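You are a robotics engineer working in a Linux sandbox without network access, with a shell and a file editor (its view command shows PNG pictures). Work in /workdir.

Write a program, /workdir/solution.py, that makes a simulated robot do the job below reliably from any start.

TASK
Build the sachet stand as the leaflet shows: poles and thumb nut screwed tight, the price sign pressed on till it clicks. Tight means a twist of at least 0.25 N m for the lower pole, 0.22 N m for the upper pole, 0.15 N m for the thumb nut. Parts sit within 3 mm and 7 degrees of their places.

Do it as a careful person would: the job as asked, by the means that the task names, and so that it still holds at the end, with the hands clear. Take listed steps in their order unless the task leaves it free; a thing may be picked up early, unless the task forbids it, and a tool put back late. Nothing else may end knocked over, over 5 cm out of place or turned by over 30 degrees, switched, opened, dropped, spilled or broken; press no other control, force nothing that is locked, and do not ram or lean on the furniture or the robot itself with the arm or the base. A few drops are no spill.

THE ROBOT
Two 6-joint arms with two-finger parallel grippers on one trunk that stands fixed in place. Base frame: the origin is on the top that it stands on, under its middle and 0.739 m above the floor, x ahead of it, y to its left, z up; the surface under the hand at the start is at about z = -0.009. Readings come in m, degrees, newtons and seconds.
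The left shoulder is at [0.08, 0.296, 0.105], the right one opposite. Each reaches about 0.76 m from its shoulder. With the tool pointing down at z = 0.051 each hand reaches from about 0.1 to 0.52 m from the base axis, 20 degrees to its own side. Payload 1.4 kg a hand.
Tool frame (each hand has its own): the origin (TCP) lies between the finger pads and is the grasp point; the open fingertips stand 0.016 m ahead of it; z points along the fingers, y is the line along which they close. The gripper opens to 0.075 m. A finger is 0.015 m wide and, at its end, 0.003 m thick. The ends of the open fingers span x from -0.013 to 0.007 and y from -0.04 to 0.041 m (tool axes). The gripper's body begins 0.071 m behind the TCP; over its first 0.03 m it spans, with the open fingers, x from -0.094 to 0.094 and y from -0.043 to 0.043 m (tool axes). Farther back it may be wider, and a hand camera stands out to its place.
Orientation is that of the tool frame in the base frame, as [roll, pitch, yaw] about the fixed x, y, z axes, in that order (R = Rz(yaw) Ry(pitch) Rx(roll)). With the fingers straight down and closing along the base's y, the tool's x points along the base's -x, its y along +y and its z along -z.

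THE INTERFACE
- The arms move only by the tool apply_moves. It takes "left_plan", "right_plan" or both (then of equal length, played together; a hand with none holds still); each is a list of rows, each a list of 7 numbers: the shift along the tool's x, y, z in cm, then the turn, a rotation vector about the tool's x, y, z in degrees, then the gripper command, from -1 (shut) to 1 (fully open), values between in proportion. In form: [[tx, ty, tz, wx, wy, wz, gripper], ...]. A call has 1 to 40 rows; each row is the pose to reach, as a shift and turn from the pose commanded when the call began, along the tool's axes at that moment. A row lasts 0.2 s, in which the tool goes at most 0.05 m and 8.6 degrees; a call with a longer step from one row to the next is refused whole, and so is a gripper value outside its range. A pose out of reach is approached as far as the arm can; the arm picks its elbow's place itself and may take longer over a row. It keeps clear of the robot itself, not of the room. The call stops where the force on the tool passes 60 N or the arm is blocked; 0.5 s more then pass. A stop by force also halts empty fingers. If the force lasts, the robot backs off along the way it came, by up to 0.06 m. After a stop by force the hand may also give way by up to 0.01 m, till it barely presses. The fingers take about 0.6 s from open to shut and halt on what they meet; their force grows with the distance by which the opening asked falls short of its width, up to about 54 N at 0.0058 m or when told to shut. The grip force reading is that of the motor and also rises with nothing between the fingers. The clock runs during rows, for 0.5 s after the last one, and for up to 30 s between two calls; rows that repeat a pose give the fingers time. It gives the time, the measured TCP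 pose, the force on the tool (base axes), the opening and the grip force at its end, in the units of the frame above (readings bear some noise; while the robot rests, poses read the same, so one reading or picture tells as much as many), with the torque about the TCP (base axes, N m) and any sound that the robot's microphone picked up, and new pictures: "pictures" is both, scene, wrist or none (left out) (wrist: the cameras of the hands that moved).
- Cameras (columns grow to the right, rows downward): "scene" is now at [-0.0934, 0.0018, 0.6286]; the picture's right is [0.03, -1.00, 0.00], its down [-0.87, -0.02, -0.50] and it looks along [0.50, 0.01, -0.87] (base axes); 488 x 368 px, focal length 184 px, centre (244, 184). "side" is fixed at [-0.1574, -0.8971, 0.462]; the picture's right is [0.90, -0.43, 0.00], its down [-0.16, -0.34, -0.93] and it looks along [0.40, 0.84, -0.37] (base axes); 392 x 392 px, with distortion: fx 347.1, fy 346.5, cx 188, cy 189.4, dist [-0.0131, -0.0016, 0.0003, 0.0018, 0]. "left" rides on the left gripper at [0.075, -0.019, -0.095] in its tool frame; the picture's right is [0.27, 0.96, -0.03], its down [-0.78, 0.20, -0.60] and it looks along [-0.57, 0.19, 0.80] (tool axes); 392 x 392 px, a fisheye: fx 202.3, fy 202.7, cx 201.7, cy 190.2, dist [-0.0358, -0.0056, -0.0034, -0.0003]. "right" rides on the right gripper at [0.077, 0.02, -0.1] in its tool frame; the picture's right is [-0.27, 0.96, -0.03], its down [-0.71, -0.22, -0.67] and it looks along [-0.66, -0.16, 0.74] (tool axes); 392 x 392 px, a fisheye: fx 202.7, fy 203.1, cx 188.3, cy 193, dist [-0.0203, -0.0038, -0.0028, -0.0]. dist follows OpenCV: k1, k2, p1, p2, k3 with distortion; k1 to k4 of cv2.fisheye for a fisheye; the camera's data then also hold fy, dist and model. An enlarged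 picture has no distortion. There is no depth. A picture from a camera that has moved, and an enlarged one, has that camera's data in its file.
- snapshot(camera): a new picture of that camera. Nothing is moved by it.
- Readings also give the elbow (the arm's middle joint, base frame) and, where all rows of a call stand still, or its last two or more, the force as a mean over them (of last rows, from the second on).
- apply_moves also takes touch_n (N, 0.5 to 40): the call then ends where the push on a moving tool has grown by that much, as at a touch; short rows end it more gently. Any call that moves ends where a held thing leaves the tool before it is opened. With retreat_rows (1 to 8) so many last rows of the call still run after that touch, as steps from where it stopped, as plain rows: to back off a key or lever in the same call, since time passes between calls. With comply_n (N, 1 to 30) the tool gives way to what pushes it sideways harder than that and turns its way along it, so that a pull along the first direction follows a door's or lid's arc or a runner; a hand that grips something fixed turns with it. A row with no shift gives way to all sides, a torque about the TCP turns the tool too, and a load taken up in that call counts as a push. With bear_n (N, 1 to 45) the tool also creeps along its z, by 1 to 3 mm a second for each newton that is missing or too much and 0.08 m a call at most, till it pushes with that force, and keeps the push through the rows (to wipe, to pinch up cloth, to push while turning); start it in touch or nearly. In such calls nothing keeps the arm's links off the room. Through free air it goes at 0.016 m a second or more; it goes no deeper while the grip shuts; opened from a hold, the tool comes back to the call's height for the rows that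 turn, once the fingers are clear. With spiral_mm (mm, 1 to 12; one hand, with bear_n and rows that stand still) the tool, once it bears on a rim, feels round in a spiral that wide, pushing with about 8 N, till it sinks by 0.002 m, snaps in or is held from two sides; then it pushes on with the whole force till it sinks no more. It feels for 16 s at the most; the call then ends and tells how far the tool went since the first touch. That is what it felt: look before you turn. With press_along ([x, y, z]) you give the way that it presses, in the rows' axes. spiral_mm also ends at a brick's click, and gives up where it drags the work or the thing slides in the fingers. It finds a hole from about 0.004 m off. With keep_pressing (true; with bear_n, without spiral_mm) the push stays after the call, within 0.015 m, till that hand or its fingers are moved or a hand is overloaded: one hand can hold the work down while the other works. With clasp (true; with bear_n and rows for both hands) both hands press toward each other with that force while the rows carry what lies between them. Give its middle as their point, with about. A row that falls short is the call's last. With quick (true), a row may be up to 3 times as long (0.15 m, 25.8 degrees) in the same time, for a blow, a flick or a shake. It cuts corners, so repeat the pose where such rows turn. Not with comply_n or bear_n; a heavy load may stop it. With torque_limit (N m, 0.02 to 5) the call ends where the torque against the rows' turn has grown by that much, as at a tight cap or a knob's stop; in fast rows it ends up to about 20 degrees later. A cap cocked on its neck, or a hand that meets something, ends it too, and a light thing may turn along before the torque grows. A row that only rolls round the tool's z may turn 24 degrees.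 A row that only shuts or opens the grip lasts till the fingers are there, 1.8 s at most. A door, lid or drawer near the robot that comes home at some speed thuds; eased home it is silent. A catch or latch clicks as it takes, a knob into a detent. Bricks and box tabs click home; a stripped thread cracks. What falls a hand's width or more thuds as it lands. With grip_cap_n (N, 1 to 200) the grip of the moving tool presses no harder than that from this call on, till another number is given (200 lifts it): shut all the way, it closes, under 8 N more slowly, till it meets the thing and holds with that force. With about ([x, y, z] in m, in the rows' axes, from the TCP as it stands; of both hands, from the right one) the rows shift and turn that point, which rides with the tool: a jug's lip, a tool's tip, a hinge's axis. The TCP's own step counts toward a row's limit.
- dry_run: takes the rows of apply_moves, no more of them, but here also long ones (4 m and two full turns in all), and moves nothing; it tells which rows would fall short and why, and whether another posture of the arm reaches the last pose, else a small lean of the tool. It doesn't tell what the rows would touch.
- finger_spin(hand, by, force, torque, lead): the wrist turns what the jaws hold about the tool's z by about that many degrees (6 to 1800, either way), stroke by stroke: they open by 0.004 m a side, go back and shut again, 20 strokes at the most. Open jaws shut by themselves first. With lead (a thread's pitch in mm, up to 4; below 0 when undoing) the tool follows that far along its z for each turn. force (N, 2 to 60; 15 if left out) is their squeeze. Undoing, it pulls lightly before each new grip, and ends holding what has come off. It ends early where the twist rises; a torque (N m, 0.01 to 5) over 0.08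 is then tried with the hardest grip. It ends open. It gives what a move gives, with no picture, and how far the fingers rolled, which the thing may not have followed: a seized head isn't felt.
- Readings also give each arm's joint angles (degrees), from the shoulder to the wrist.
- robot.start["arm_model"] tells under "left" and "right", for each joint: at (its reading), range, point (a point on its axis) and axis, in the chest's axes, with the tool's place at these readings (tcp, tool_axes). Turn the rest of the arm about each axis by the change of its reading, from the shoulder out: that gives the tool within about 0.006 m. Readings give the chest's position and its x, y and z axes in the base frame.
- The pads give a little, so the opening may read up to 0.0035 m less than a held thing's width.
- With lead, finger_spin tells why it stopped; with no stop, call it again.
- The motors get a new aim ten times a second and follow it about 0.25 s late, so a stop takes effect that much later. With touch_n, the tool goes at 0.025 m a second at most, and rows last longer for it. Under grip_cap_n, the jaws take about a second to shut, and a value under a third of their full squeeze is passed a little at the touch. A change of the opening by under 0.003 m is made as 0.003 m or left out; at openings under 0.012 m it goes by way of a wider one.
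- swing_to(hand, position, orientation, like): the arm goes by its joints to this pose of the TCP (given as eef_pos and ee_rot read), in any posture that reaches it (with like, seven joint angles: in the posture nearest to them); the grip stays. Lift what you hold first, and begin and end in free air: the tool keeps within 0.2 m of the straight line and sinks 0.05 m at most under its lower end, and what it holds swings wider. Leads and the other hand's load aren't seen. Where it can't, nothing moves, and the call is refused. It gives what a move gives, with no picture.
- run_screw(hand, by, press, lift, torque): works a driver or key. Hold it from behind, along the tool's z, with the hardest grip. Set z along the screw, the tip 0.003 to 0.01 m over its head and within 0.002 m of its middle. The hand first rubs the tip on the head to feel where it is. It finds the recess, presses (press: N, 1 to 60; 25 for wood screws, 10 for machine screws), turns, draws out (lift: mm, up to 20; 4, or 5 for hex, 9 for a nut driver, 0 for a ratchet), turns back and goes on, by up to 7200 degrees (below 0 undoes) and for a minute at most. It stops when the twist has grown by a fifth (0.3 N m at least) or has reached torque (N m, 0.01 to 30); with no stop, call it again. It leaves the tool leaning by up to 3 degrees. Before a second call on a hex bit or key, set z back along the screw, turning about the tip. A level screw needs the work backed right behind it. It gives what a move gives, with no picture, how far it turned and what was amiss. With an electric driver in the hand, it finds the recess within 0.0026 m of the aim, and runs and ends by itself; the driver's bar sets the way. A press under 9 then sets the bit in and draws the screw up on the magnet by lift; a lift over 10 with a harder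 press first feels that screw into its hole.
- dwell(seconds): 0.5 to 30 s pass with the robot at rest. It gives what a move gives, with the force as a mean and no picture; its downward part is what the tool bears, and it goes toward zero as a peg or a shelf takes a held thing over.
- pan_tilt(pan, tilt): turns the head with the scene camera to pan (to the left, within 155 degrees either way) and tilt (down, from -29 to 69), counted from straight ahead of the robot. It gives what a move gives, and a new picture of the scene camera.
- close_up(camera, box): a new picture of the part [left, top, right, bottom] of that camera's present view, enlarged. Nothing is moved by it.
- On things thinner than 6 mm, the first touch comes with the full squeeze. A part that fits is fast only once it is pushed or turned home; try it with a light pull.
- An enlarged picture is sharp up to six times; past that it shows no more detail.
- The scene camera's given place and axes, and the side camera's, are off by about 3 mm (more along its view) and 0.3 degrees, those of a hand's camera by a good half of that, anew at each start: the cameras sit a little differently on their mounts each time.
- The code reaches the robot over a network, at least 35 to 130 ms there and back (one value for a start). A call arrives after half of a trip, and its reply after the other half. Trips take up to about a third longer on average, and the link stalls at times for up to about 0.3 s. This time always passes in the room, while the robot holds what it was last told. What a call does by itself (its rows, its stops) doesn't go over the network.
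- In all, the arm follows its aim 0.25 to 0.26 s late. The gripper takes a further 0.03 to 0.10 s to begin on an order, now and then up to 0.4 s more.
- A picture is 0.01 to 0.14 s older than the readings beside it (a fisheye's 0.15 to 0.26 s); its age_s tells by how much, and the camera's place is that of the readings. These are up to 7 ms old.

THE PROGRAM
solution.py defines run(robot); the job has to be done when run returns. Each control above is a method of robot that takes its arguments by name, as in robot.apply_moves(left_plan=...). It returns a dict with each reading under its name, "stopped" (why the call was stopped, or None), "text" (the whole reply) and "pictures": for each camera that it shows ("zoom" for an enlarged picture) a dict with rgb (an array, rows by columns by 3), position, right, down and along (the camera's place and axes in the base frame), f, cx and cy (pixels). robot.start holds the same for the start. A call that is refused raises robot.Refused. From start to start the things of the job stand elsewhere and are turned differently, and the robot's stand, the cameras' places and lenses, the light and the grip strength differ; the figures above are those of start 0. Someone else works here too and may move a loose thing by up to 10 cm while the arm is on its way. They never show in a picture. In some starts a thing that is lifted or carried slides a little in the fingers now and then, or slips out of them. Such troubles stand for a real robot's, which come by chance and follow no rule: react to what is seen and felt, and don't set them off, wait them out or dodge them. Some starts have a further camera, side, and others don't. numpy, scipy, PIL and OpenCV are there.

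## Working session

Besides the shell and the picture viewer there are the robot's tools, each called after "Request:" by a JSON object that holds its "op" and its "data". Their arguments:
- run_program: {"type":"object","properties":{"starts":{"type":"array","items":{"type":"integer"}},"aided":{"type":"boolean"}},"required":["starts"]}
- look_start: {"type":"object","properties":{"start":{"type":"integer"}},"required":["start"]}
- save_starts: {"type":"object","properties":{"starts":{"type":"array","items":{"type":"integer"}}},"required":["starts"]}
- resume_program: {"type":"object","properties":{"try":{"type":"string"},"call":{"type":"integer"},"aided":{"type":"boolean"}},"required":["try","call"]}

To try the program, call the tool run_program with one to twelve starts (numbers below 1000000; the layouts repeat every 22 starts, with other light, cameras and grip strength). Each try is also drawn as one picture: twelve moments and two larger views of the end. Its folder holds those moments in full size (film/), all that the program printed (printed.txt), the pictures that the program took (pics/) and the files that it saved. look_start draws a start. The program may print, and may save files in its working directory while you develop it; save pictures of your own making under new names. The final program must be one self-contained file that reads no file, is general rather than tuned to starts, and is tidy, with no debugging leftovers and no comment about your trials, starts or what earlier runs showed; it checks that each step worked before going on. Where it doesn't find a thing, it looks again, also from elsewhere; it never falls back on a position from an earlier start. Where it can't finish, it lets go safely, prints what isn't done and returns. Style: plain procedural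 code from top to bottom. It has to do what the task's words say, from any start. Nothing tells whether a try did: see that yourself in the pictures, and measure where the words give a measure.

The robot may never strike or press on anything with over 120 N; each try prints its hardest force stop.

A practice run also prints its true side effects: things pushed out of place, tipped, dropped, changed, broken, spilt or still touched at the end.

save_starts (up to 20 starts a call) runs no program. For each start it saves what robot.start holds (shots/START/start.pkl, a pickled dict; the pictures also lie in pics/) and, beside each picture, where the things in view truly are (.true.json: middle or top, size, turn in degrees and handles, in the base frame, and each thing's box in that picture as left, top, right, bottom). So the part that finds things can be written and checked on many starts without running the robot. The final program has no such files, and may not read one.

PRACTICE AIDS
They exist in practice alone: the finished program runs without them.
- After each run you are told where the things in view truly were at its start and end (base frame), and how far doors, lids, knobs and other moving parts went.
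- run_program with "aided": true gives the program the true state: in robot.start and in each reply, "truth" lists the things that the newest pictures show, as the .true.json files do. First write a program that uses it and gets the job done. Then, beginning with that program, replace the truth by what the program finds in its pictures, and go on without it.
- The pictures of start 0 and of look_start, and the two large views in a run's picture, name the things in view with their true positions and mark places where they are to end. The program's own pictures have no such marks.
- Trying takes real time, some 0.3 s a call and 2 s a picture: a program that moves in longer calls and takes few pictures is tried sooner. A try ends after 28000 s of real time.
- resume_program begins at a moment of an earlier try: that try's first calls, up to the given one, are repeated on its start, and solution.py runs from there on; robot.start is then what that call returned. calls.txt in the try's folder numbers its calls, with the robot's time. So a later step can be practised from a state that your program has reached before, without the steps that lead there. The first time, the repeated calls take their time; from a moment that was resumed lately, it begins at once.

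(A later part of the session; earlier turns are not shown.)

Request:
{"op": "run_program", "data": {"starts": [229,180,222,224,226,230,231,232,233,234,237,238]}}

```text
start 229: the program ran to its end; ended at 2269 s after 1209 calls; force stops 0; side effects: none; picture: runs/058_start229/film.png
truly, at the start (base frame, m): stand foot middle [0.338, -0.039, 0.014], turned 92.0 degrees; collar middle [0.108, -0.189, 0.0], turned 176.0 degrees; slotted hub middle [0.234, -0.133, 0.004], turned -2.0 degrees; hook arm middle [0.298, 0.354, 0.006], turned -6.0 degrees; hook arm middle [0.167, -0.038, 0.006], turned -26.0 degrees; hook arm middle [0.23, 0.027, 0.006], turned -85.0 degrees; hook arm middle [0.382, 0.196, 0.006], turned -65.0 degrees; hook arm middle [0.002, -0.167, 0.006], turned -16.0 degrees; hook arm middle [0.209, 0.19, 0.006], turned -69.0 degrees; hub cover middle [0.22, -0.286, -0.002], turned 66.0 degrees; lower pole middle [0.298, 0.24, 0.006], turned -172.0 degrees; upper pole middle [0.324, -0.147, 0.054], turned -101.0 degrees; thumb nut middle [0.169, 0.072, 0.0], turned -88.0 degrees; price sign middle [0.425, 0.253, 0.009], turned -81.0 degrees; rosette middle [0.33, -0.393, 0.002], turned -65.0 degrees; rosette middle [0.343, -0.474, 0.002], turned -77.0 degrees
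truly, at the end (base frame, m): stand foot middle [0.337, -0.041, 0.014], turned 83.0 degrees; collar middle [0.337, -0.041, 0.018], turned 170.0 degrees; slotted hub middle [0.337, -0.041, 0.175], turned 3.0 degrees; hook arm middle [0.287, -0.043, 0.18], turned -177.0 degrees; hook arm middle [0.31, 0.001, 0.18], turned 123.0 degrees; hook arm middle [0.364, -0.083, 0.18], turned -57.0 degrees; hook arm middle [0.36, 0.004, 0.18], turned 63.0 degrees; hook arm middle [0.387, -0.038, 0.18], turned 3.0 degrees; hook arm middle [0.315, -0.086, 0.18], turned -117.0 degrees; hub cover middle [0.337, -0.041, 0.189], turned 174.0 degrees; lower pole middle [0.337, -0.041, 0.064], turned 127.0 degrees; upper pole middle [0.337, -0.041, 0.155], turned -79.0 degrees; thumb nut middle [0.337, -0.041, 0.2], turned 125.0 degrees; price sign middle [0.337, -0.041, 0.222], turned 163.0 degrees; rosette middle [0.33, -0.393, 0.002], turned -65.0 degrees; rosette middle [0.252, -0.454, 0.002], turned -39.0 degrees
The sachet stand is built.

start 180: the program ran to its end; ended at 1941 s after 1057 calls; force stops 0; side effects: none; picture: runs/058_start180/film.png
truly, at the start (base frame, m): stand foot middle [0.419, -0.12, 0.021], turned -100.0 degrees; collar middle [0.379, -0.434, 0.007], turned 12.0 degrees; slotted hub middle [0.204, -0.366, 0.011], turned -137.0 degrees; hook arm middle [0.286, -0.089, 0.013], turned -143.0 degrees; hook arm middle [0.138, 0.137, 0.013], turned -122.0 degrees; hook arm middle [0.209, -0.013, 0.013], turned 45.0 degrees; hook arm middle [0.441, 0.246, 0.013], turned -58.0 degrees; hook arm middle [0.321, 0.022, 0.013], turned 141.0 degrees; hook arm middle [0.51, 0.135, 0.013], turned 81.0 degrees; hub cover middle [0.416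, 0.041, 0.004], turned -80.0 degrees; lower pole middle [0.272, -0.259, 0.012], turned 12.0 degrees; upper pole middle [0.365, -0.276, 0.062], turned -97.0 degrees; thumb nut middle [0.177, -0.172, 0.006], turned 108.0 degrees; price sign middle [0.416, 0.133, 0.016], turned 130.0 degrees; rosette middle [0.306, -0.471, 0.008], turned -130.0 degrees; rosette middle [0.413, -0.513, 0.008], turned -77.0 degrees
truly, at the end (base frame, m): stand foot middle [0.409, -0.122, 0.021], turned 151.0 degrees; collar middle [0.408, -0.122, 0.024], turned -64.0 degrees; slotted hub middle [0.409, -0.122, 0.187], turned -68.0 degrees; hook arm middle [0.358, -0.115, 0.193], turned 172.0 degrees; hook arm middle [0.44, -0.081, 0.193], turned 52.0 degrees; hook arm middle [0.428, -0.17, 0.193], turned -68.0 degrees; hook arm middle [0.46, -0.129, 0.193], turned -8.0 degrees; hook arm middle [0.377, -0.163, 0.193], turned -128.0 degrees; hook arm middle [0.39, -0.074, 0.193], turned 112.0 degrees; hub cover middle [0.409, -0.122, 0.202], turned -84.0 degrees; lower pole middle [0.409, -0.122, 0.072], turned -19.0 degrees; upper pole middle [0.409, -0.122, 0.166], turned -72.0 degrees; thumb nut middle [0.409, -0.122, 0.213], turned -55.0 degrees; price sign middle [0.409, -0.122, 0.235], turned 109.0 degrees; plug-in bulb middle [0.205, -0.442, 0.009], turned -75.0 degrees; plug-in bulb middle [0.242, -0.454, 0.009], turned -75.0 degrees
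The sachet stand is built.

start 222: the program ran to its end; ended at 1940 s after 1129 calls; force stops 0; side effects: none; picture: runs/058_start222/film.png
truly, at the start (base frame, m): stand foot middle [0.371, 0.047, 0.012], turned -172.0 degrees; collar middle [0.151, 0.058, -0.002], turned 178.0 degrees; slotted hub middle [0.162, -0.141, 0.002], turned 58.0 degrees; hook arm middle [0.354, 0.425, 0.004], turned -123.0 degrees; hook arm middle [0.456, 0.203, 0.004], turned -83.0 degrees; hook arm middle [0.186, 0.465, 0.004], turned 78.0 degrees; hook arm middle [0.088, 0.146, 0.004], turned -147.0 degrees; hook arm middle [0.481, 0.333, 0.004], turned 88.0 degrees; hook arm middle [0.234, 0.256, 0.004], turned 121.0 degrees; hub cover middle [0.348, -0.164, -0.005], turned -125.0 degrees; lower pole middle [0.298, 0.254, 0.004], turned 91.0 degrees; upper pole middle [0.446, -0.1, 0.055], turned -101.0 degrees; thumb nut middle [0.368, 0.271, -0.003], turned 95.0 degrees; price sign middle [0.165, 0.384, 0.008], turned 168.0 degrees; rosette middle [0.329, -0.27, -0.001], turned -77.0 degrees; rosette middle [0.418, -0.366, -0.001], turned -63.0 degrees
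truly, at the end (base frame, m): stand foot middle [0.371, 0.047, 0.012], turned -174.0 degrees; collar middle [0.371, 0.047, 0.016], turned -157.0 degrees; slotted hub middle [0.371, 0.047, 0.184], turned 36.0 degrees; hook arm middle [0.365, 0.1, 0.19], turned 96.0 degrees; hook arm middle [0.377, -0.006, 0.19], turned -84.0 degrees; hook arm middle [0.322, 0.069, 0.19], turned 156.0 degrees; hook arm middle [0.414, 0.078, 0.19], turned 36.0 degrees; hook arm middle [0.42, 0.026, 0.19], turned -24.0 degrees; hook arm middle [0.328, 0.016, 0.19], turned -144.0 degrees; hub cover middle [0.371, 0.047, 0.199], turned -113.0 degrees; lower pole middle [0.371, 0.047, 0.066], turned -12.0 degrees; upper pole middle [0.371, 0.047, 0.162], turned 164.0 degrees; thumb nut middle [0.371, 0.047, 0.21], turned -121.0 degrees; price sign middle [0.371, 0.047, 0.234], turned 133.0 degrees; plug-in bulb middle [0.299, -0.354, -0.001], turned -67.0 degrees; plug-in bulb middle [0.261, -0.303, -0.001], turned -84.0 degrees
The sachet stand is built.

start 224: the program ran to its end; ended at 1837 s after 1034 calls; force stops 0; side effects: none; picture: runs/058_start224/film.png
truly, at the start (base frame, m): stand foot middle [0.419, -0.12, 0.021], turned -100.0 degrees; collar middle [0.379, -0.434, 0.007], turned 12.0 degrees; slotted hub middle [0.204, -0.366, 0.011], turned -137.0 degrees; hook arm middle [0.286, -0.089, 0.013], turned -143.0 degrees; hook arm middle [0.138, 0.137, 0.013], turned -122.0 degrees; hook arm middle [0.209, -0.013, 0.013], turned 45.0 degrees; hook arm middle [0.441, 0.246, 0.013], turned -58.0 degrees; hook arm middle [0.321, 0.022, 0.013], turned 141.0 degrees; hook arm middle [0.51, 0.135, 0.013], turned 81.0 degrees; hub cover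 middle [0.416, 0.041, 0.004], turned -80.0 degrees; lower pole middle [0.272, -0.259, 0.012], turned 12.0 degrees; upper pole middle [0.365, -0.276, 0.062], turned -97.0 degrees; thumb nut middle [0.177, -0.172, 0.006], turned 108.0 degrees; price sign middle [0.416, 0.133, 0.016], turned 130.0 degrees; rosette middle [0.306, -0.471, 0.008], turned -130.0 degrees; rosette middle [0.413, -0.513, 0.008], turned -77.0 degrees
truly, at the end (base frame, m): stand foot middle [0.419, -0.121, 0.021], turned -107.0 degrees; collar middle [0.419, -0.121, 0.024], turned 56.0 degrees; slotted hub middle [0.418, -0.121, 0.187], turned 135.0 degrees; hook arm middle [0.369, -0.134, 0.193], turned -165.0 degrees; hook arm middle [0.432, -0.071, 0.193], turned 75.0 degrees; hook arm middle [0.455, -0.157, 0.193], turned -45.0 degrees; hook arm middle [0.468, -0.108, 0.193], turned 15.0 degrees; hook arm middle [0.405, -0.171, 0.193], turned -105.0 degrees; hook arm middle [0.382, -0.084, 0.193], turned 135.0 degrees; hub cover middle [0.418, -0.121, 0.202], turned -76.0 degrees; lower pole middle [0.419, -0.121, 0.072], turned -180.0 degrees; upper pole middle [0.419, -0.121, 0.166], turned -58.0 degrees; thumb nut middle [0.419, -0.121, 0.213], turned -60.0 degrees; price sign middle [0.419, -0.121, 0.235], turned 100.0 degrees; plug-in bulb middle [0.205, -0.442, 0.009], turned -75.0 degrees; plug-in bulb middle [0.242, -0.454, 0.009], turned -75.0 degrees
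The sachet stand is built.

start 226: the program ran to its end; ended at 2145 s after 1135 calls; force stops 0; side effects: none; picture: runs/058_start226/film.png
truly, at the start (base frame, m): stand foot middle [0.353, -0.087, 0.013], turned 174.0 degrees; collar middle [0.466, 0.035, -0.001], turned -162.0 degrees; slotted hub middle [0.168, -0.355, 0.003], turned 28.0 degrees; hook arm middle [0.165, 0.036, 0.005], turned 169.0 degrees; hook arm middle [0.204, -0.039, 0.005], turned 69.0 degrees; hook arm middle [0.452, -0.192, 0.005], turned -76.0 degrees; hook arm middle [0.179, 0.149, 0.005], turned 54.0 degrees; hook arm middle [0.324, 0.369, 0.005], turned -85.0 degrees; hook arm middle [0.361, 0.083, 0.005], turned -72.0 degrees; hub cover middle [0.221, -0.208, -0.005], turned 27.0 degrees; lower pole middle [0.437, 0.177, 0.004], turned 137.0 degrees; upper pole middle [0.368, -0.227, 0.059], turned -92.0 degrees; thumb nut middle [0.283, 0.107, -0.003], turned 143.0 degrees; price sign middle [0.517, 0.229, 0.009], turned -167.0 degrees; rosette middle [0.419, -0.432, -0.001], turned -60.0 degrees; rosette middle [0.254, -0.433, -0.001], turned -112.0 degrees
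truly, at the end (base frame, m): stand foot middle [0.354, -0.086, 0.013], turned 165.0 degrees; collar middle [0.354, -0.087, 0.018], turned -171.0 degrees; slotted hub middle [0.353, -0.086, 0.195], turned 124.0 degrees; hook arm middle [0.409, -0.082, 0.201], turned 4.0 degrees; hook arm middle [0.297, -0.09, 0.201], turned -176.0 degrees; hook arm middle [0.378, -0.035, 0.201], turned 64.0 degrees; hook arm middle [0.329, -0.136, 0.201], turned -116.0 degrees; hook arm middle [0.322, -0.039, 0.201], turned 124.0 degrees; hook arm middle [0.385, -0.132, 0.201], turned -56.0 degrees; hub cover middle [0.353, -0.086, 0.211], turned -6.0 degrees; lower pole middle [0.354, -0.086, 0.07], turned 115.0 degrees; upper pole middle [0.354, -0.086, 0.172], turned -158.0 degrees; thumb nut middle [0.354, -0.086, 0.223], turned -96.0 degrees; price sign middle [0.354, -0.086, 0.247], turned 128.0 degrees; rosette middle [0.254, -0.433, -0.001], turned -112.0 degrees; plug-in bulb middle [0.179, -0.423, 0.0], turned -99.0 degrees
The sachet stand is built.

start 230: the program ran to its end; ended at 2249 s after 1259 calls; force stops 0; side effects: none; picture: runs/058_start230/film.png
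truly, at the start (base frame, m): stand foot middle [0.361, -0.006, 0.02], turned -114.0 degrees; collar middle [0.405, 0.236, 0.006], turned -22.0 degrees; slotted hub middle [0.25, -0.225, 0.01], turned 160.0 degrees; hook arm middle [0.447, 0.14, 0.012], turned 150.0 degrees; hook arm middle [0.165, 0.289, 0.012], turned 75.0 degrees; hook arm middle [0.249, 0.062, 0.012], turned 77.0 degrees; hook arm middle [0.34, 0.189, 0.012], turned 32.0 degrees; hook arm middle [0.481, 0.042, 0.012], turned 69.0 degrees; hook arm middle [0.241, 0.184, 0.012], turned -34.0 degrees; hub cover middle [0.138, 0.116, 0.003], turned -60.0 degrees; lower pole middle [0.381, 0.348, 0.011], turned 75.0 degrees; upper pole middle [0.411, -0.149, 0.061], turned -89.0 degrees; thumb nut middle [0.426, -0.266, 0.005], turned 44.0 degrees; price sign middle [0.504, 0.296, 0.015], turned -136.0 degrees; rosette middle [0.409, -0.393, 0.007], turned -72.0 degrees; rosette middle [0.278, -0.308, 0.007], turned -144.0 degrees
truly, at the end (base frame, m): stand foot middle [0.36, -0.005, 0.02], turned -121.0 degrees; collar middle [0.36, -0.004, 0.023], turned -130.0 degrees; slotted hub middle [0.361, -0.005, 0.185], turned 71.0 degrees; hook arm middle [0.344, -0.053, 0.19], turned -109.0 degrees; hook arm middle [0.327, 0.034, 0.19], turned 131.0 degrees; hook arm middle [0.394, -0.043, 0.19], turned -49.0 degrees; hook arm middle [0.411, 0.005, 0.19], turned 11.0 degrees; hook arm middle [0.377, 0.044, 0.19], turned 71.0 degrees; hook arm middle [0.31, -0.015, 0.19], turned -169.0 degrees; hub cover middle [0.361, -0.005, 0.199], turned -87.0 degrees; lower pole middle [0.36, -0.005, 0.071], turned -168.0 degrees; upper pole middle [0.36, -0.005, 0.164], turned -138.0 degrees; thumb nut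 middle [0.36, -0.005, 0.21], turned 12.0 degrees; price sign middle [0.36, -0.005, 0.232], turned 154.0 degrees; rosette middle [0.278, -0.308, 0.007], turned -144.0 degrees; plug-in bulb middle [0.177, -0.38, 0.008], turned -68.0 degrees
The sachet stand is built.

start 231: the program ran to its end; ended at 1955 s after 1094 calls; force stops 0; side effects: none; picture: runs/058_start231/film.png
truly, at the start (base frame, m): stand foot middle [0.331, 0.045, 0.016], turned -79.0 degrees; collar middle [0.347, 0.255, 0.001], turned -59.0 degrees; slotted hub middle [0.23, 0.322, 0.005], turned 36.0 degrees; hook arm middle [0.171, 0.033, 0.008], turned 122.0 degrees; hook arm middle [0.437, -0.171, 0.008], turned 24.0 degrees; hook arm middle [0.219, 0.107, 0.008], turned -98.0 degrees; hook arm middle [0.373, 0.403, 0.008], turned -66.0 degrees; hook arm middle [0.347, 0.191, 0.008], turned -32.0 degrees; hook arm middle [0.412, 0.249, 0.008], turned 84.0 degrees; hub cover middle [0.326, -0.297, -0.002], turned -41.0 degrees; lower pole middle [0.44, 0.081, 0.007], turned 96.0 degrees; upper pole middle [0.415, -0.029, 0.06], turned -114.0 degrees; thumb nut middle [0.148, -0.245, 0.0], turned -78.0 degrees; price sign middle [0.311, -0.125, 0.011], turned 45.0 degrees; rosette middle [0.411, -0.349, 0.002], turned -99.0 degrees; rosette middle [0.37, -0.402, 0.002], turned -66.0 degrees
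truly, at the end (base frame, m): stand foot middle [0.331, 0.047, 0.016], turned -86.0 degrees; collar middle [0.331, 0.047, 0.02], turned -116.0 degrees; slotted hub middle [0.331, 0.046, 0.195], turned -135.0 degrees; hook arm middle [0.292, 0.007, 0.201], turned -135.0 degrees; hook arm middle [0.316, 0.1, 0.201], turned 105.0 degrees; hook arm middle [0.384, 0.032, 0.201], turned -15.0 degrees; hook arm middle [0.346, -0.007, 0.201], turned -75.0 degrees; hook arm middle [0.277, 0.061, 0.201], turned 165.0 degrees; hook arm middle [0.37, 0.085, 0.201], turned 45.0 degrees; hub cover middle [0.331, 0.047, 0.211], turned 16.0 degrees; lower pole middle [0.331, 0.047, 0.071], turned 176.0 degrees; upper pole middle [0.331, 0.047, 0.172], turned -76.0 degrees; thumb nut middle [0.331, 0.047, 0.222], turned 78.0 degrees; price sign middle [0.331, 0.047, 0.247], turned 16.0 degrees; plug-in bulb middle [0.249, -0.368, 0.002], turned -104.0 degrees; plug-in bulb middle [0.186, -0.353, 0.002], turned -115.0 degrees
The sachet stand is built.

start 232: the program ran to its end; ended at 1883 s after 1051 calls; force stops 0; side effects: none; picture: runs/058_start232/film.png
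truly, at the start (base frame, m): stand foot middle [0.206, -0.045, 0.014], turned -162.0 degrees; collar middle [0.396, -0.343, 0.001], turned -142.0 degrees; slotted hub middle [0.154, -0.222, 0.005], turned 143.0 degrees; hook arm middle [0.345, 0.362, 0.007], turned -125.0 degrees; hook arm middle [0.423, -0.07, 0.007], turned 110.0 degrees; hook arm middle [0.34, 0.094, 0.007], turned -86.0 degrees; hook arm middle [0.322, 0.232, 0.007], turned -116.0 degrees; hook arm middle [0.221, 0.196, 0.007], turned 76.0 degrees; hook arm middle [0.278, 0.144, 0.007], turned -48.0 degrees; hub cover middle [0.377, 0.021, -0.002], turned -42.0 degrees; lower pole middle [0.227, -0.279, 0.006], turned 104.0 degrees; upper pole middle [0.272, -0.187, 0.055], turned -86.0 degrees; thumb nut middle [0.431, -0.283, 0.0], turned 78.0 degrees; price sign middle [0.464, 0.184, 0.01], turned 87.0 degrees; rosette middle [0.33, -0.366, 0.003], turned -43.0 degrees; plug-in bulb middle [0.277, -0.351, 0.004], turned -76.0 degrees
truly, at the end (base frame, m): stand foot middle [0.205, -0.047, 0.014], turned -171.0 degrees; collar middle [0.206, -0.046, 0.018], turned -107.0 degrees; slotted hub middle [0.206, -0.046, 0.175], turned -156.0 degrees; hook arm middle [0.251, -0.026, 0.18], turned 24.0 degrees; hook arm middle [0.246, -0.075, 0.18], turned -36.0 degrees; hook arm middle [0.211, 0.003, 0.18], turned 84.0 degrees; hook arm middle [0.166, -0.017, 0.18], turned 144.0 degrees; hook arm middle [0.201, -0.096, 0.18], turned -96.0 degrees; hook arm middle [0.16, -0.066, 0.18], turned -156.0 degrees; hub cover middle [0.205, -0.046, 0.189], turned -79.0 degrees; lower pole middle [0.205, -0.047, 0.064], turned 64.0 degrees; upper pole middle [0.205, -0.047, 0.155], turned 118.0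 degrees; thumb nut middle [0.205, -0.047, 0.2], turned 85.0 degrees; price sign middle [0.205, -0.047, 0.222], turned 91.0 degrees; plug-in bulb middle [0.277, -0.351, 0.004], turned -76.0 degrees; plug-in bulb middle [0.232, -0.354, 0.004], turned -100.0 degrees
The sachet stand is built.

start 233: the program ran to its end; ended at 1921 s after 1051 calls; force stops 0; side effects: none; picture: runs/058_start233/film.png
truly, at the start (base frame, m): stand foot middle [0.331, 0.016, 0.012], turned -103.0 degrees; collar middle [0.229, 0.26, -0.002], turned 0.0 degrees; slotted hub middle [0.211, 0.022, 0.002], turned -179.0 degrees; hook arm middle [0.435, 0.089, 0.004], turned -106.0 degrees; hook arm middle [0.346, 0.172, 0.004], turned -38.0 degrees; hook arm middle [0.196, -0.089, 0.004], turned 161.0 degrees; hook arm middle [0.353, 0.322, 0.004], turned 0.0 degrees; hook arm middle [0.373, 0.414, 0.004], turned 22.0 degrees; hook arm middle [0.426, 0.182, 0.004], turned 14.0 degrees; hub cover middle [0.367, -0.23, -0.005], turned -3.0 degrees; lower pole middle [0.276, -0.22, 0.004], turned -99.0 degrees; upper pole middle [0.343, -0.113, 0.054], turned -84.0 degrees; thumb nut middle [0.083, -0.102, -0.003], turned 150.0 degrees; price sign middle [0.111, 0.073, 0.008], turned 60.0 degrees; rosette middle [0.316, -0.353, 0.0], turned -44.0 degrees; rosette middle [0.438, -0.403, 0.0], turned -62.0 degrees
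truly, at the end (base frame, m): stand foot middle [0.33, 0.017, 0.012], turned -108.0 degrees; collar middle [0.33, 0.017, 0.016], turned -76.0 degrees; slotted hub middle [0.331, 0.017, 0.181], turned 153.0 degrees; hook arm middle [0.375, 0.045, 0.187], turned 33.0 degrees; hook arm middle [0.287, -0.012, 0.187], turned -147.0 degrees; hook arm middle [0.378, -0.007, 0.187], turned -27.0 degrees; hook arm middle [0.284, 0.04, 0.187], turned 153.0 degrees; hook arm middle [0.328, 0.069, 0.187], turned 93.0 degrees; hook arm middle [0.333, -0.036, 0.187], turned -87.0 degrees; hub cover middle [0.331, 0.017, 0.197], turned -16.0 degrees; lower pole middle [0.33, 0.017, 0.065], turned 36.0 degrees; upper pole middle [0.33, 0.017, 0.16], turned 48.0 degrees; thumb nut middle [0.33, 0.017, 0.207], turned -3.0 degrees; price sign middle [0.33, 0.017, 0.23], turned 135.0 degrees; plug-in bulb middle [0.253, -0.36, 0.001], turned -83.0 degrees; rosette middle [0.316, -0.353, 0.0], turned -44.0 degrees
The sachet stand is built.

start 234: the program ran to its end; ended at 1877 s after 1089 calls; force stops 0; side effects: none; picture: runs/058_start234/film.png
truly, at the start (base frame, m): stand foot middle [0.349, 0.039, 0.016], turned -72.0 degrees; collar middle [0.218, -0.136, 0.001], turned 100.0 degrees; slotted hub middle [0.382, -0.2, 0.005], turned -5.0 degrees; hook arm middle [0.293, 0.195, 0.008], turned -119.0 degrees; hook arm middle [0.411, -0.091, 0.008], turned 62.0 degrees; hook arm middle [0.375, 0.408, 0.008], turned -139.0 degrees; hook arm middle [0.414, 0.26, 0.008], turned -13.0 degrees; hook arm middle [0.278, -0.185, 0.008], turned 174.0 degrees; hook arm middle [0.135, 0.225, 0.008], turned -113.0 degrees; hub cover middle [0.307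, -0.109, -0.002], turned -52.0 degrees; lower pole middle [0.272, 0.389, 0.007], turned 46.0 degrees; upper pole middle [0.479, -0.113, 0.062], turned -86.0 degrees; thumb nut middle [0.168, 0.015, 0.0], turned -178.0 degrees; price sign middle [0.299, 0.277, 0.011], turned -92.0 degrees; rosette middle [0.387, -0.363, 0.002], turned -53.0 degrees; rosette middle [0.464, -0.362, 0.002], turned -76.0 degrees
truly, at the end (base frame, m): stand foot middle [0.347, 0.039, 0.016], turned -77.0 degrees; collar middle [0.347, 0.04, 0.02], turned 112.0 degrees; slotted hub middle [0.347, 0.039, 0.199], turned -71.0 degrees; hook arm middle [0.403, 0.028, 0.205], turned -11.0 degrees; hook arm middle [0.366, -0.015, 0.205], turned -71.0 degrees; hook arm middle [0.291, 0.05, 0.205], turned 169.0 degrees; hook arm middle [0.329, 0.093, 0.205], turned 109.0 degrees; hook arm middle [0.31, -0.004, 0.205], turned -131.0 degrees; hook arm middle [0.384, 0.082, 0.205], turned 49.0 degrees; hub cover middle [0.347, 0.039, 0.215], turned -81.0 degrees; lower pole middle [0.347, 0.039, 0.073], turned -22.0 degrees; upper pole middle [0.347, 0.039, 0.176], turned -67.0 degrees; thumb nut middle [0.347, 0.039, 0.227], turned -99.0 degrees; price sign middle [0.347, 0.039, 0.252], turned -133.0 degrees; plug-in bulb middle [0.293, -0.328, 0.002], turned -88.0 degrees; plug-in bulb middle [0.25, -0.396, 0.002], turned -101.0 degrees
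The sachet stand is built.

start 237: the program ran to its end; ended at 1732 s after 1002 calls; force stops 0; side effects: none; picture: runs/058_start237/film.png
truly, at the start (base frame, m): stand foot middle [0.385, 0.028, 0.012], turned -60.0 degrees; collar middle [0.374, -0.171, -0.002], turned 120.0 degrees; slotted hub middle [0.277, -0.132, 0.002], turned 3.0 degrees; hook arm middle [0.258, 0.187, 0.004], turned 106.0 degrees; hook arm middle [0.465, 0.221, 0.004], turned 133.0 degrees; hook arm middle [0.215, -0.014, 0.004], turned -145.0 degrees; hook arm middle [0.373, 0.186, 0.004], turned 41.0 degrees; hook arm middle [0.403, 0.441, 0.004], turned 144.0 degrees; hook arm middle [0.221, 0.107, 0.004], turned 17.0 degrees; hub cover middle [0.396, 0.32, -0.005], turned 111.0 degrees; lower pole middle [0.317, 0.275, 0.003], turned 139.0 degrees; upper pole middle [0.382, -0.095, 0.053], turned -116.0 degrees; thumb nut middle [0.126, -0.143, -0.003], turned -54.0 degrees; price sign middle [0.168, 0.304, 0.007], turned -114.0 degrees; rosette middle [0.333, -0.27, -0.001], turned -100.0 degrees; rosette middle [0.462, -0.34, -0.001], turned -46.0 degrees
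truly, at the end (base frame, m): stand foot middle [0.382, 0.019, 0.012], turned 174.0 degrees; collar middle [0.382, 0.019, 0.015], turned -42.0 degrees; slotted hub middle [0.382, 0.019, 0.176], turned -85.0 degrees; hook arm middle [0.34, -0.01, 0.181], turned -145.0 degrees; hook arm middle [0.377, 0.07, 0.181], turned 95.0 degrees; hook arm middle [0.336, 0.041, 0.181], turned 155.0 degrees; hook arm middle [0.428, -0.003, 0.181], turned -25.0 degrees; hook arm middle [0.386, -0.032, 0.181], turned -85.0 degrees; hook arm middle [0.423, 0.048, 0.181], turned 35.0 degrees; hub cover middle [0.382, 0.019, 0.191], turned 62.0 degrees; lower pole middle [0.382, 0.019, 0.063], turned 87.0 degrees; upper pole middle [0.382, 0.019, 0.155], turned 167.0 degrees; thumb nut middle [0.382, 0.019, 0.201], turned -34.0 degrees; price sign middle [0.382, 0.019, 0.224], turned -119.0 degrees; rosette middle [0.303, -0.37, -0.001], turned -112.0 degrees; plug-in bulb middle [0.243, -0.395, 0.0], turned -148.0 degrees
The sachet stand is built.

start 238: the program ran to its end; ended at 1935 s after 1078 calls; force stops 0; side effects: none; picture: runs/058_start238/film.png
truly, at the start (base frame, m): stand foot middle [0.375, 0.057, 0.016], turned -8.0 degrees; collar middle [0.207, 0.075, 0.003], turned -175.0 degrees; slotted hub middle [0.244, -0.06, 0.007], turned 102.0 degrees; hook arm middle [0.379, 0.368, 0.009], turned 40.0 degrees; hook arm middle [0.236, 0.154, 0.009], turned 97.0 degrees; hook arm middle [0.318, -0.046, 0.009], turned 104.0 degrees; hook arm middle [0.221, 0.238, 0.009], turned -83.0 degrees; hook arm middle [0.171, 0.369, 0.009], turned 14.0 degrees; hook arm middle [0.359, 0.439, 0.009], turned -132.0 degrees; hub cover middle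 [0.506, -0.171, 0.0], turned -92.0 degrees; lower pole middle [0.326, 0.253, 0.008], turned -169.0 degrees; upper pole middle [0.372, -0.063, 0.055], turned -105.0 degrees; thumb nut middle [0.474, -0.056, 0.002], turned 9.0 degrees; price sign middle [0.31, 0.352, 0.012], turned 95.0 degrees; plug-in bulb middle [0.356, -0.29, 0.006], turned -39.0 degrees; rosette middle [0.429, -0.247, 0.005], turned -90.0 degrees
truly, at the end (base frame, m): stand foot middle [0.376, 0.057, 0.016], turned -13.0 degrees; collar middle [0.375, 0.057, 0.02], turned -177.0 degrees; slotted hub middle [0.376, 0.057, 0.173], turned 34.0 degrees; hook arm middle [0.332, 0.079, 0.178], turned 154.0 degrees; hook arm middle [0.379, 0.009, 0.178], turned -86.0 degrees; hook arm middle [0.419, 0.036, 0.178], turned -26.0 degrees; hook arm middle [0.335, 0.03, 0.178], turned -146.0 degrees; hook arm middle [0.416, 0.084, 0.178], turned 34.0 degrees; hook arm middle [0.372, 0.106, 0.178], turned 94.0 degrees; hub cover middle [0.375, 0.057, 0.187], turned -53.0 degrees; lower pole middle [0.376, 0.057, 0.065], turned 38.0 degrees; upper pole middle [0.376, 0.057, 0.153], turned 122.0 degrees; thumb nut middle [0.376, 0.057, 0.197], turned 67.0 degrees; price sign middle [0.376, 0.057, 0.219], turned 54.0 degrees; plug-in bulb middle [0.264, -0.273, 0.006], turned -61.0 degrees; plug-in bulb middle [0.26, -0.426, 0.006], turned -26.0 degrees
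The sachet stand is built.
```

```bash
cd /workdir; cmp solution.py tmp/solution_058_final.py && echo "tested file in place"; grep -n -E "dbg|open\(|pickle|truth|imwrite" solution.py | head; d=runs/058_start230; ls $d; sed -n '200,203p' $d/calls.txt | cut -c1-200; for d in runs/058_start*; do echo -n "${d#runs/058_}: $(grep -c -i -E 'thud|left the tool|leaves' $d/calls.txt)  "; done
```

```text
tested file in place
1100:def is_open(view, part, places):
1210:    for score, pose in itertools.compress(ranked, is_open(view, part, places) if ranked else ()):
1246:            if part and is_open(view, part, place_of(part, option.pose)[None])[0]:
calls.txt
film
film.png
pics
printed.txt
solution.py
200 294.8 s close_up
201 294.9 s close_up
202 295.0 s close_up
203 295.1 s close_up
start180: 0  start222: 0  start224: 0  start226: 0  start229: 0  start230: 0  start231: 0  start232: 0  start233: 0  start234: 0  start237: 0  start238: 0  
```

View /workdir/runs/058_start230/film.png

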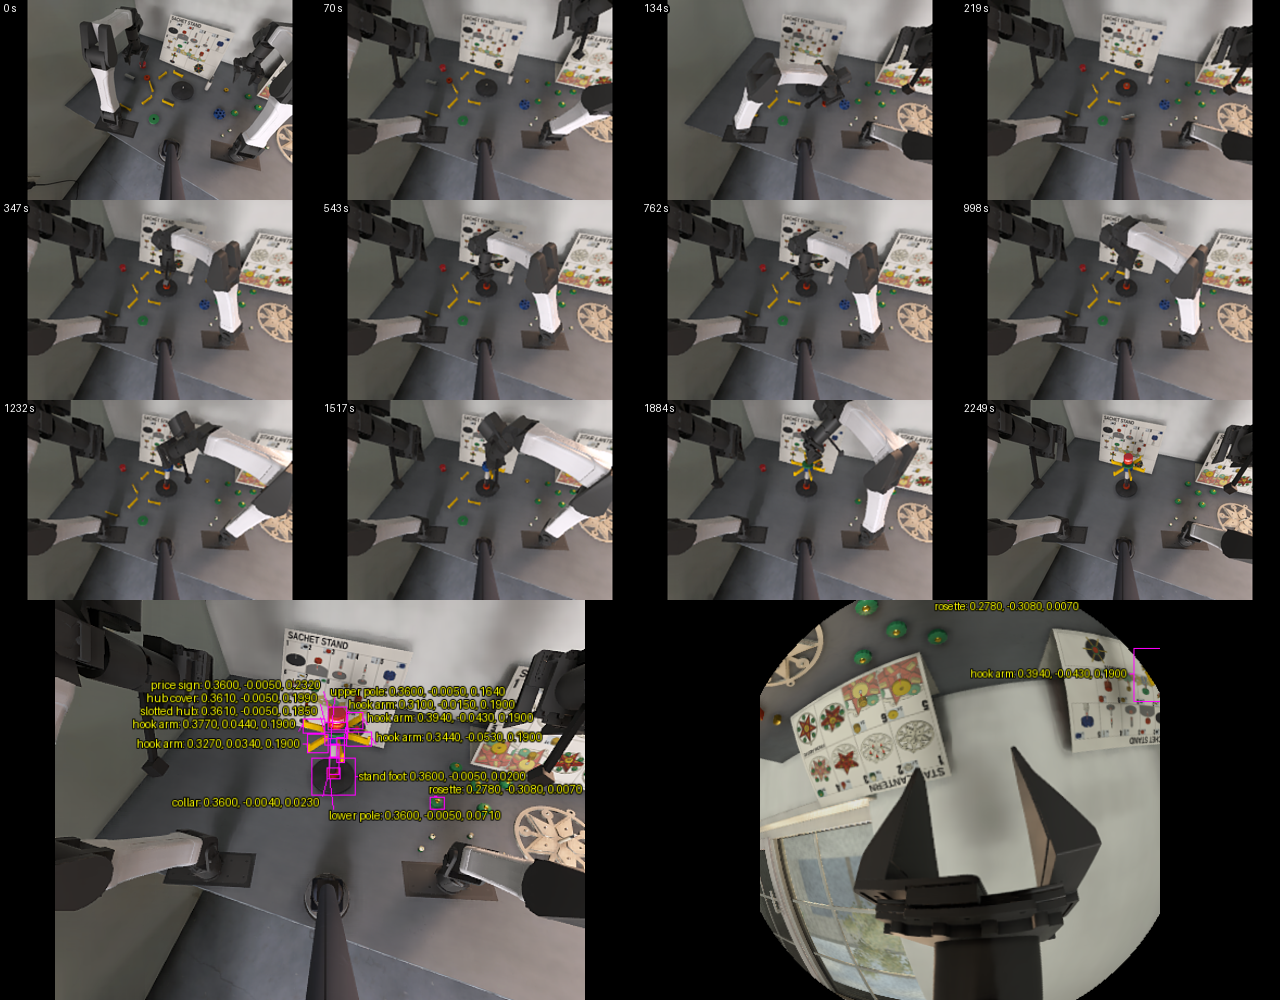

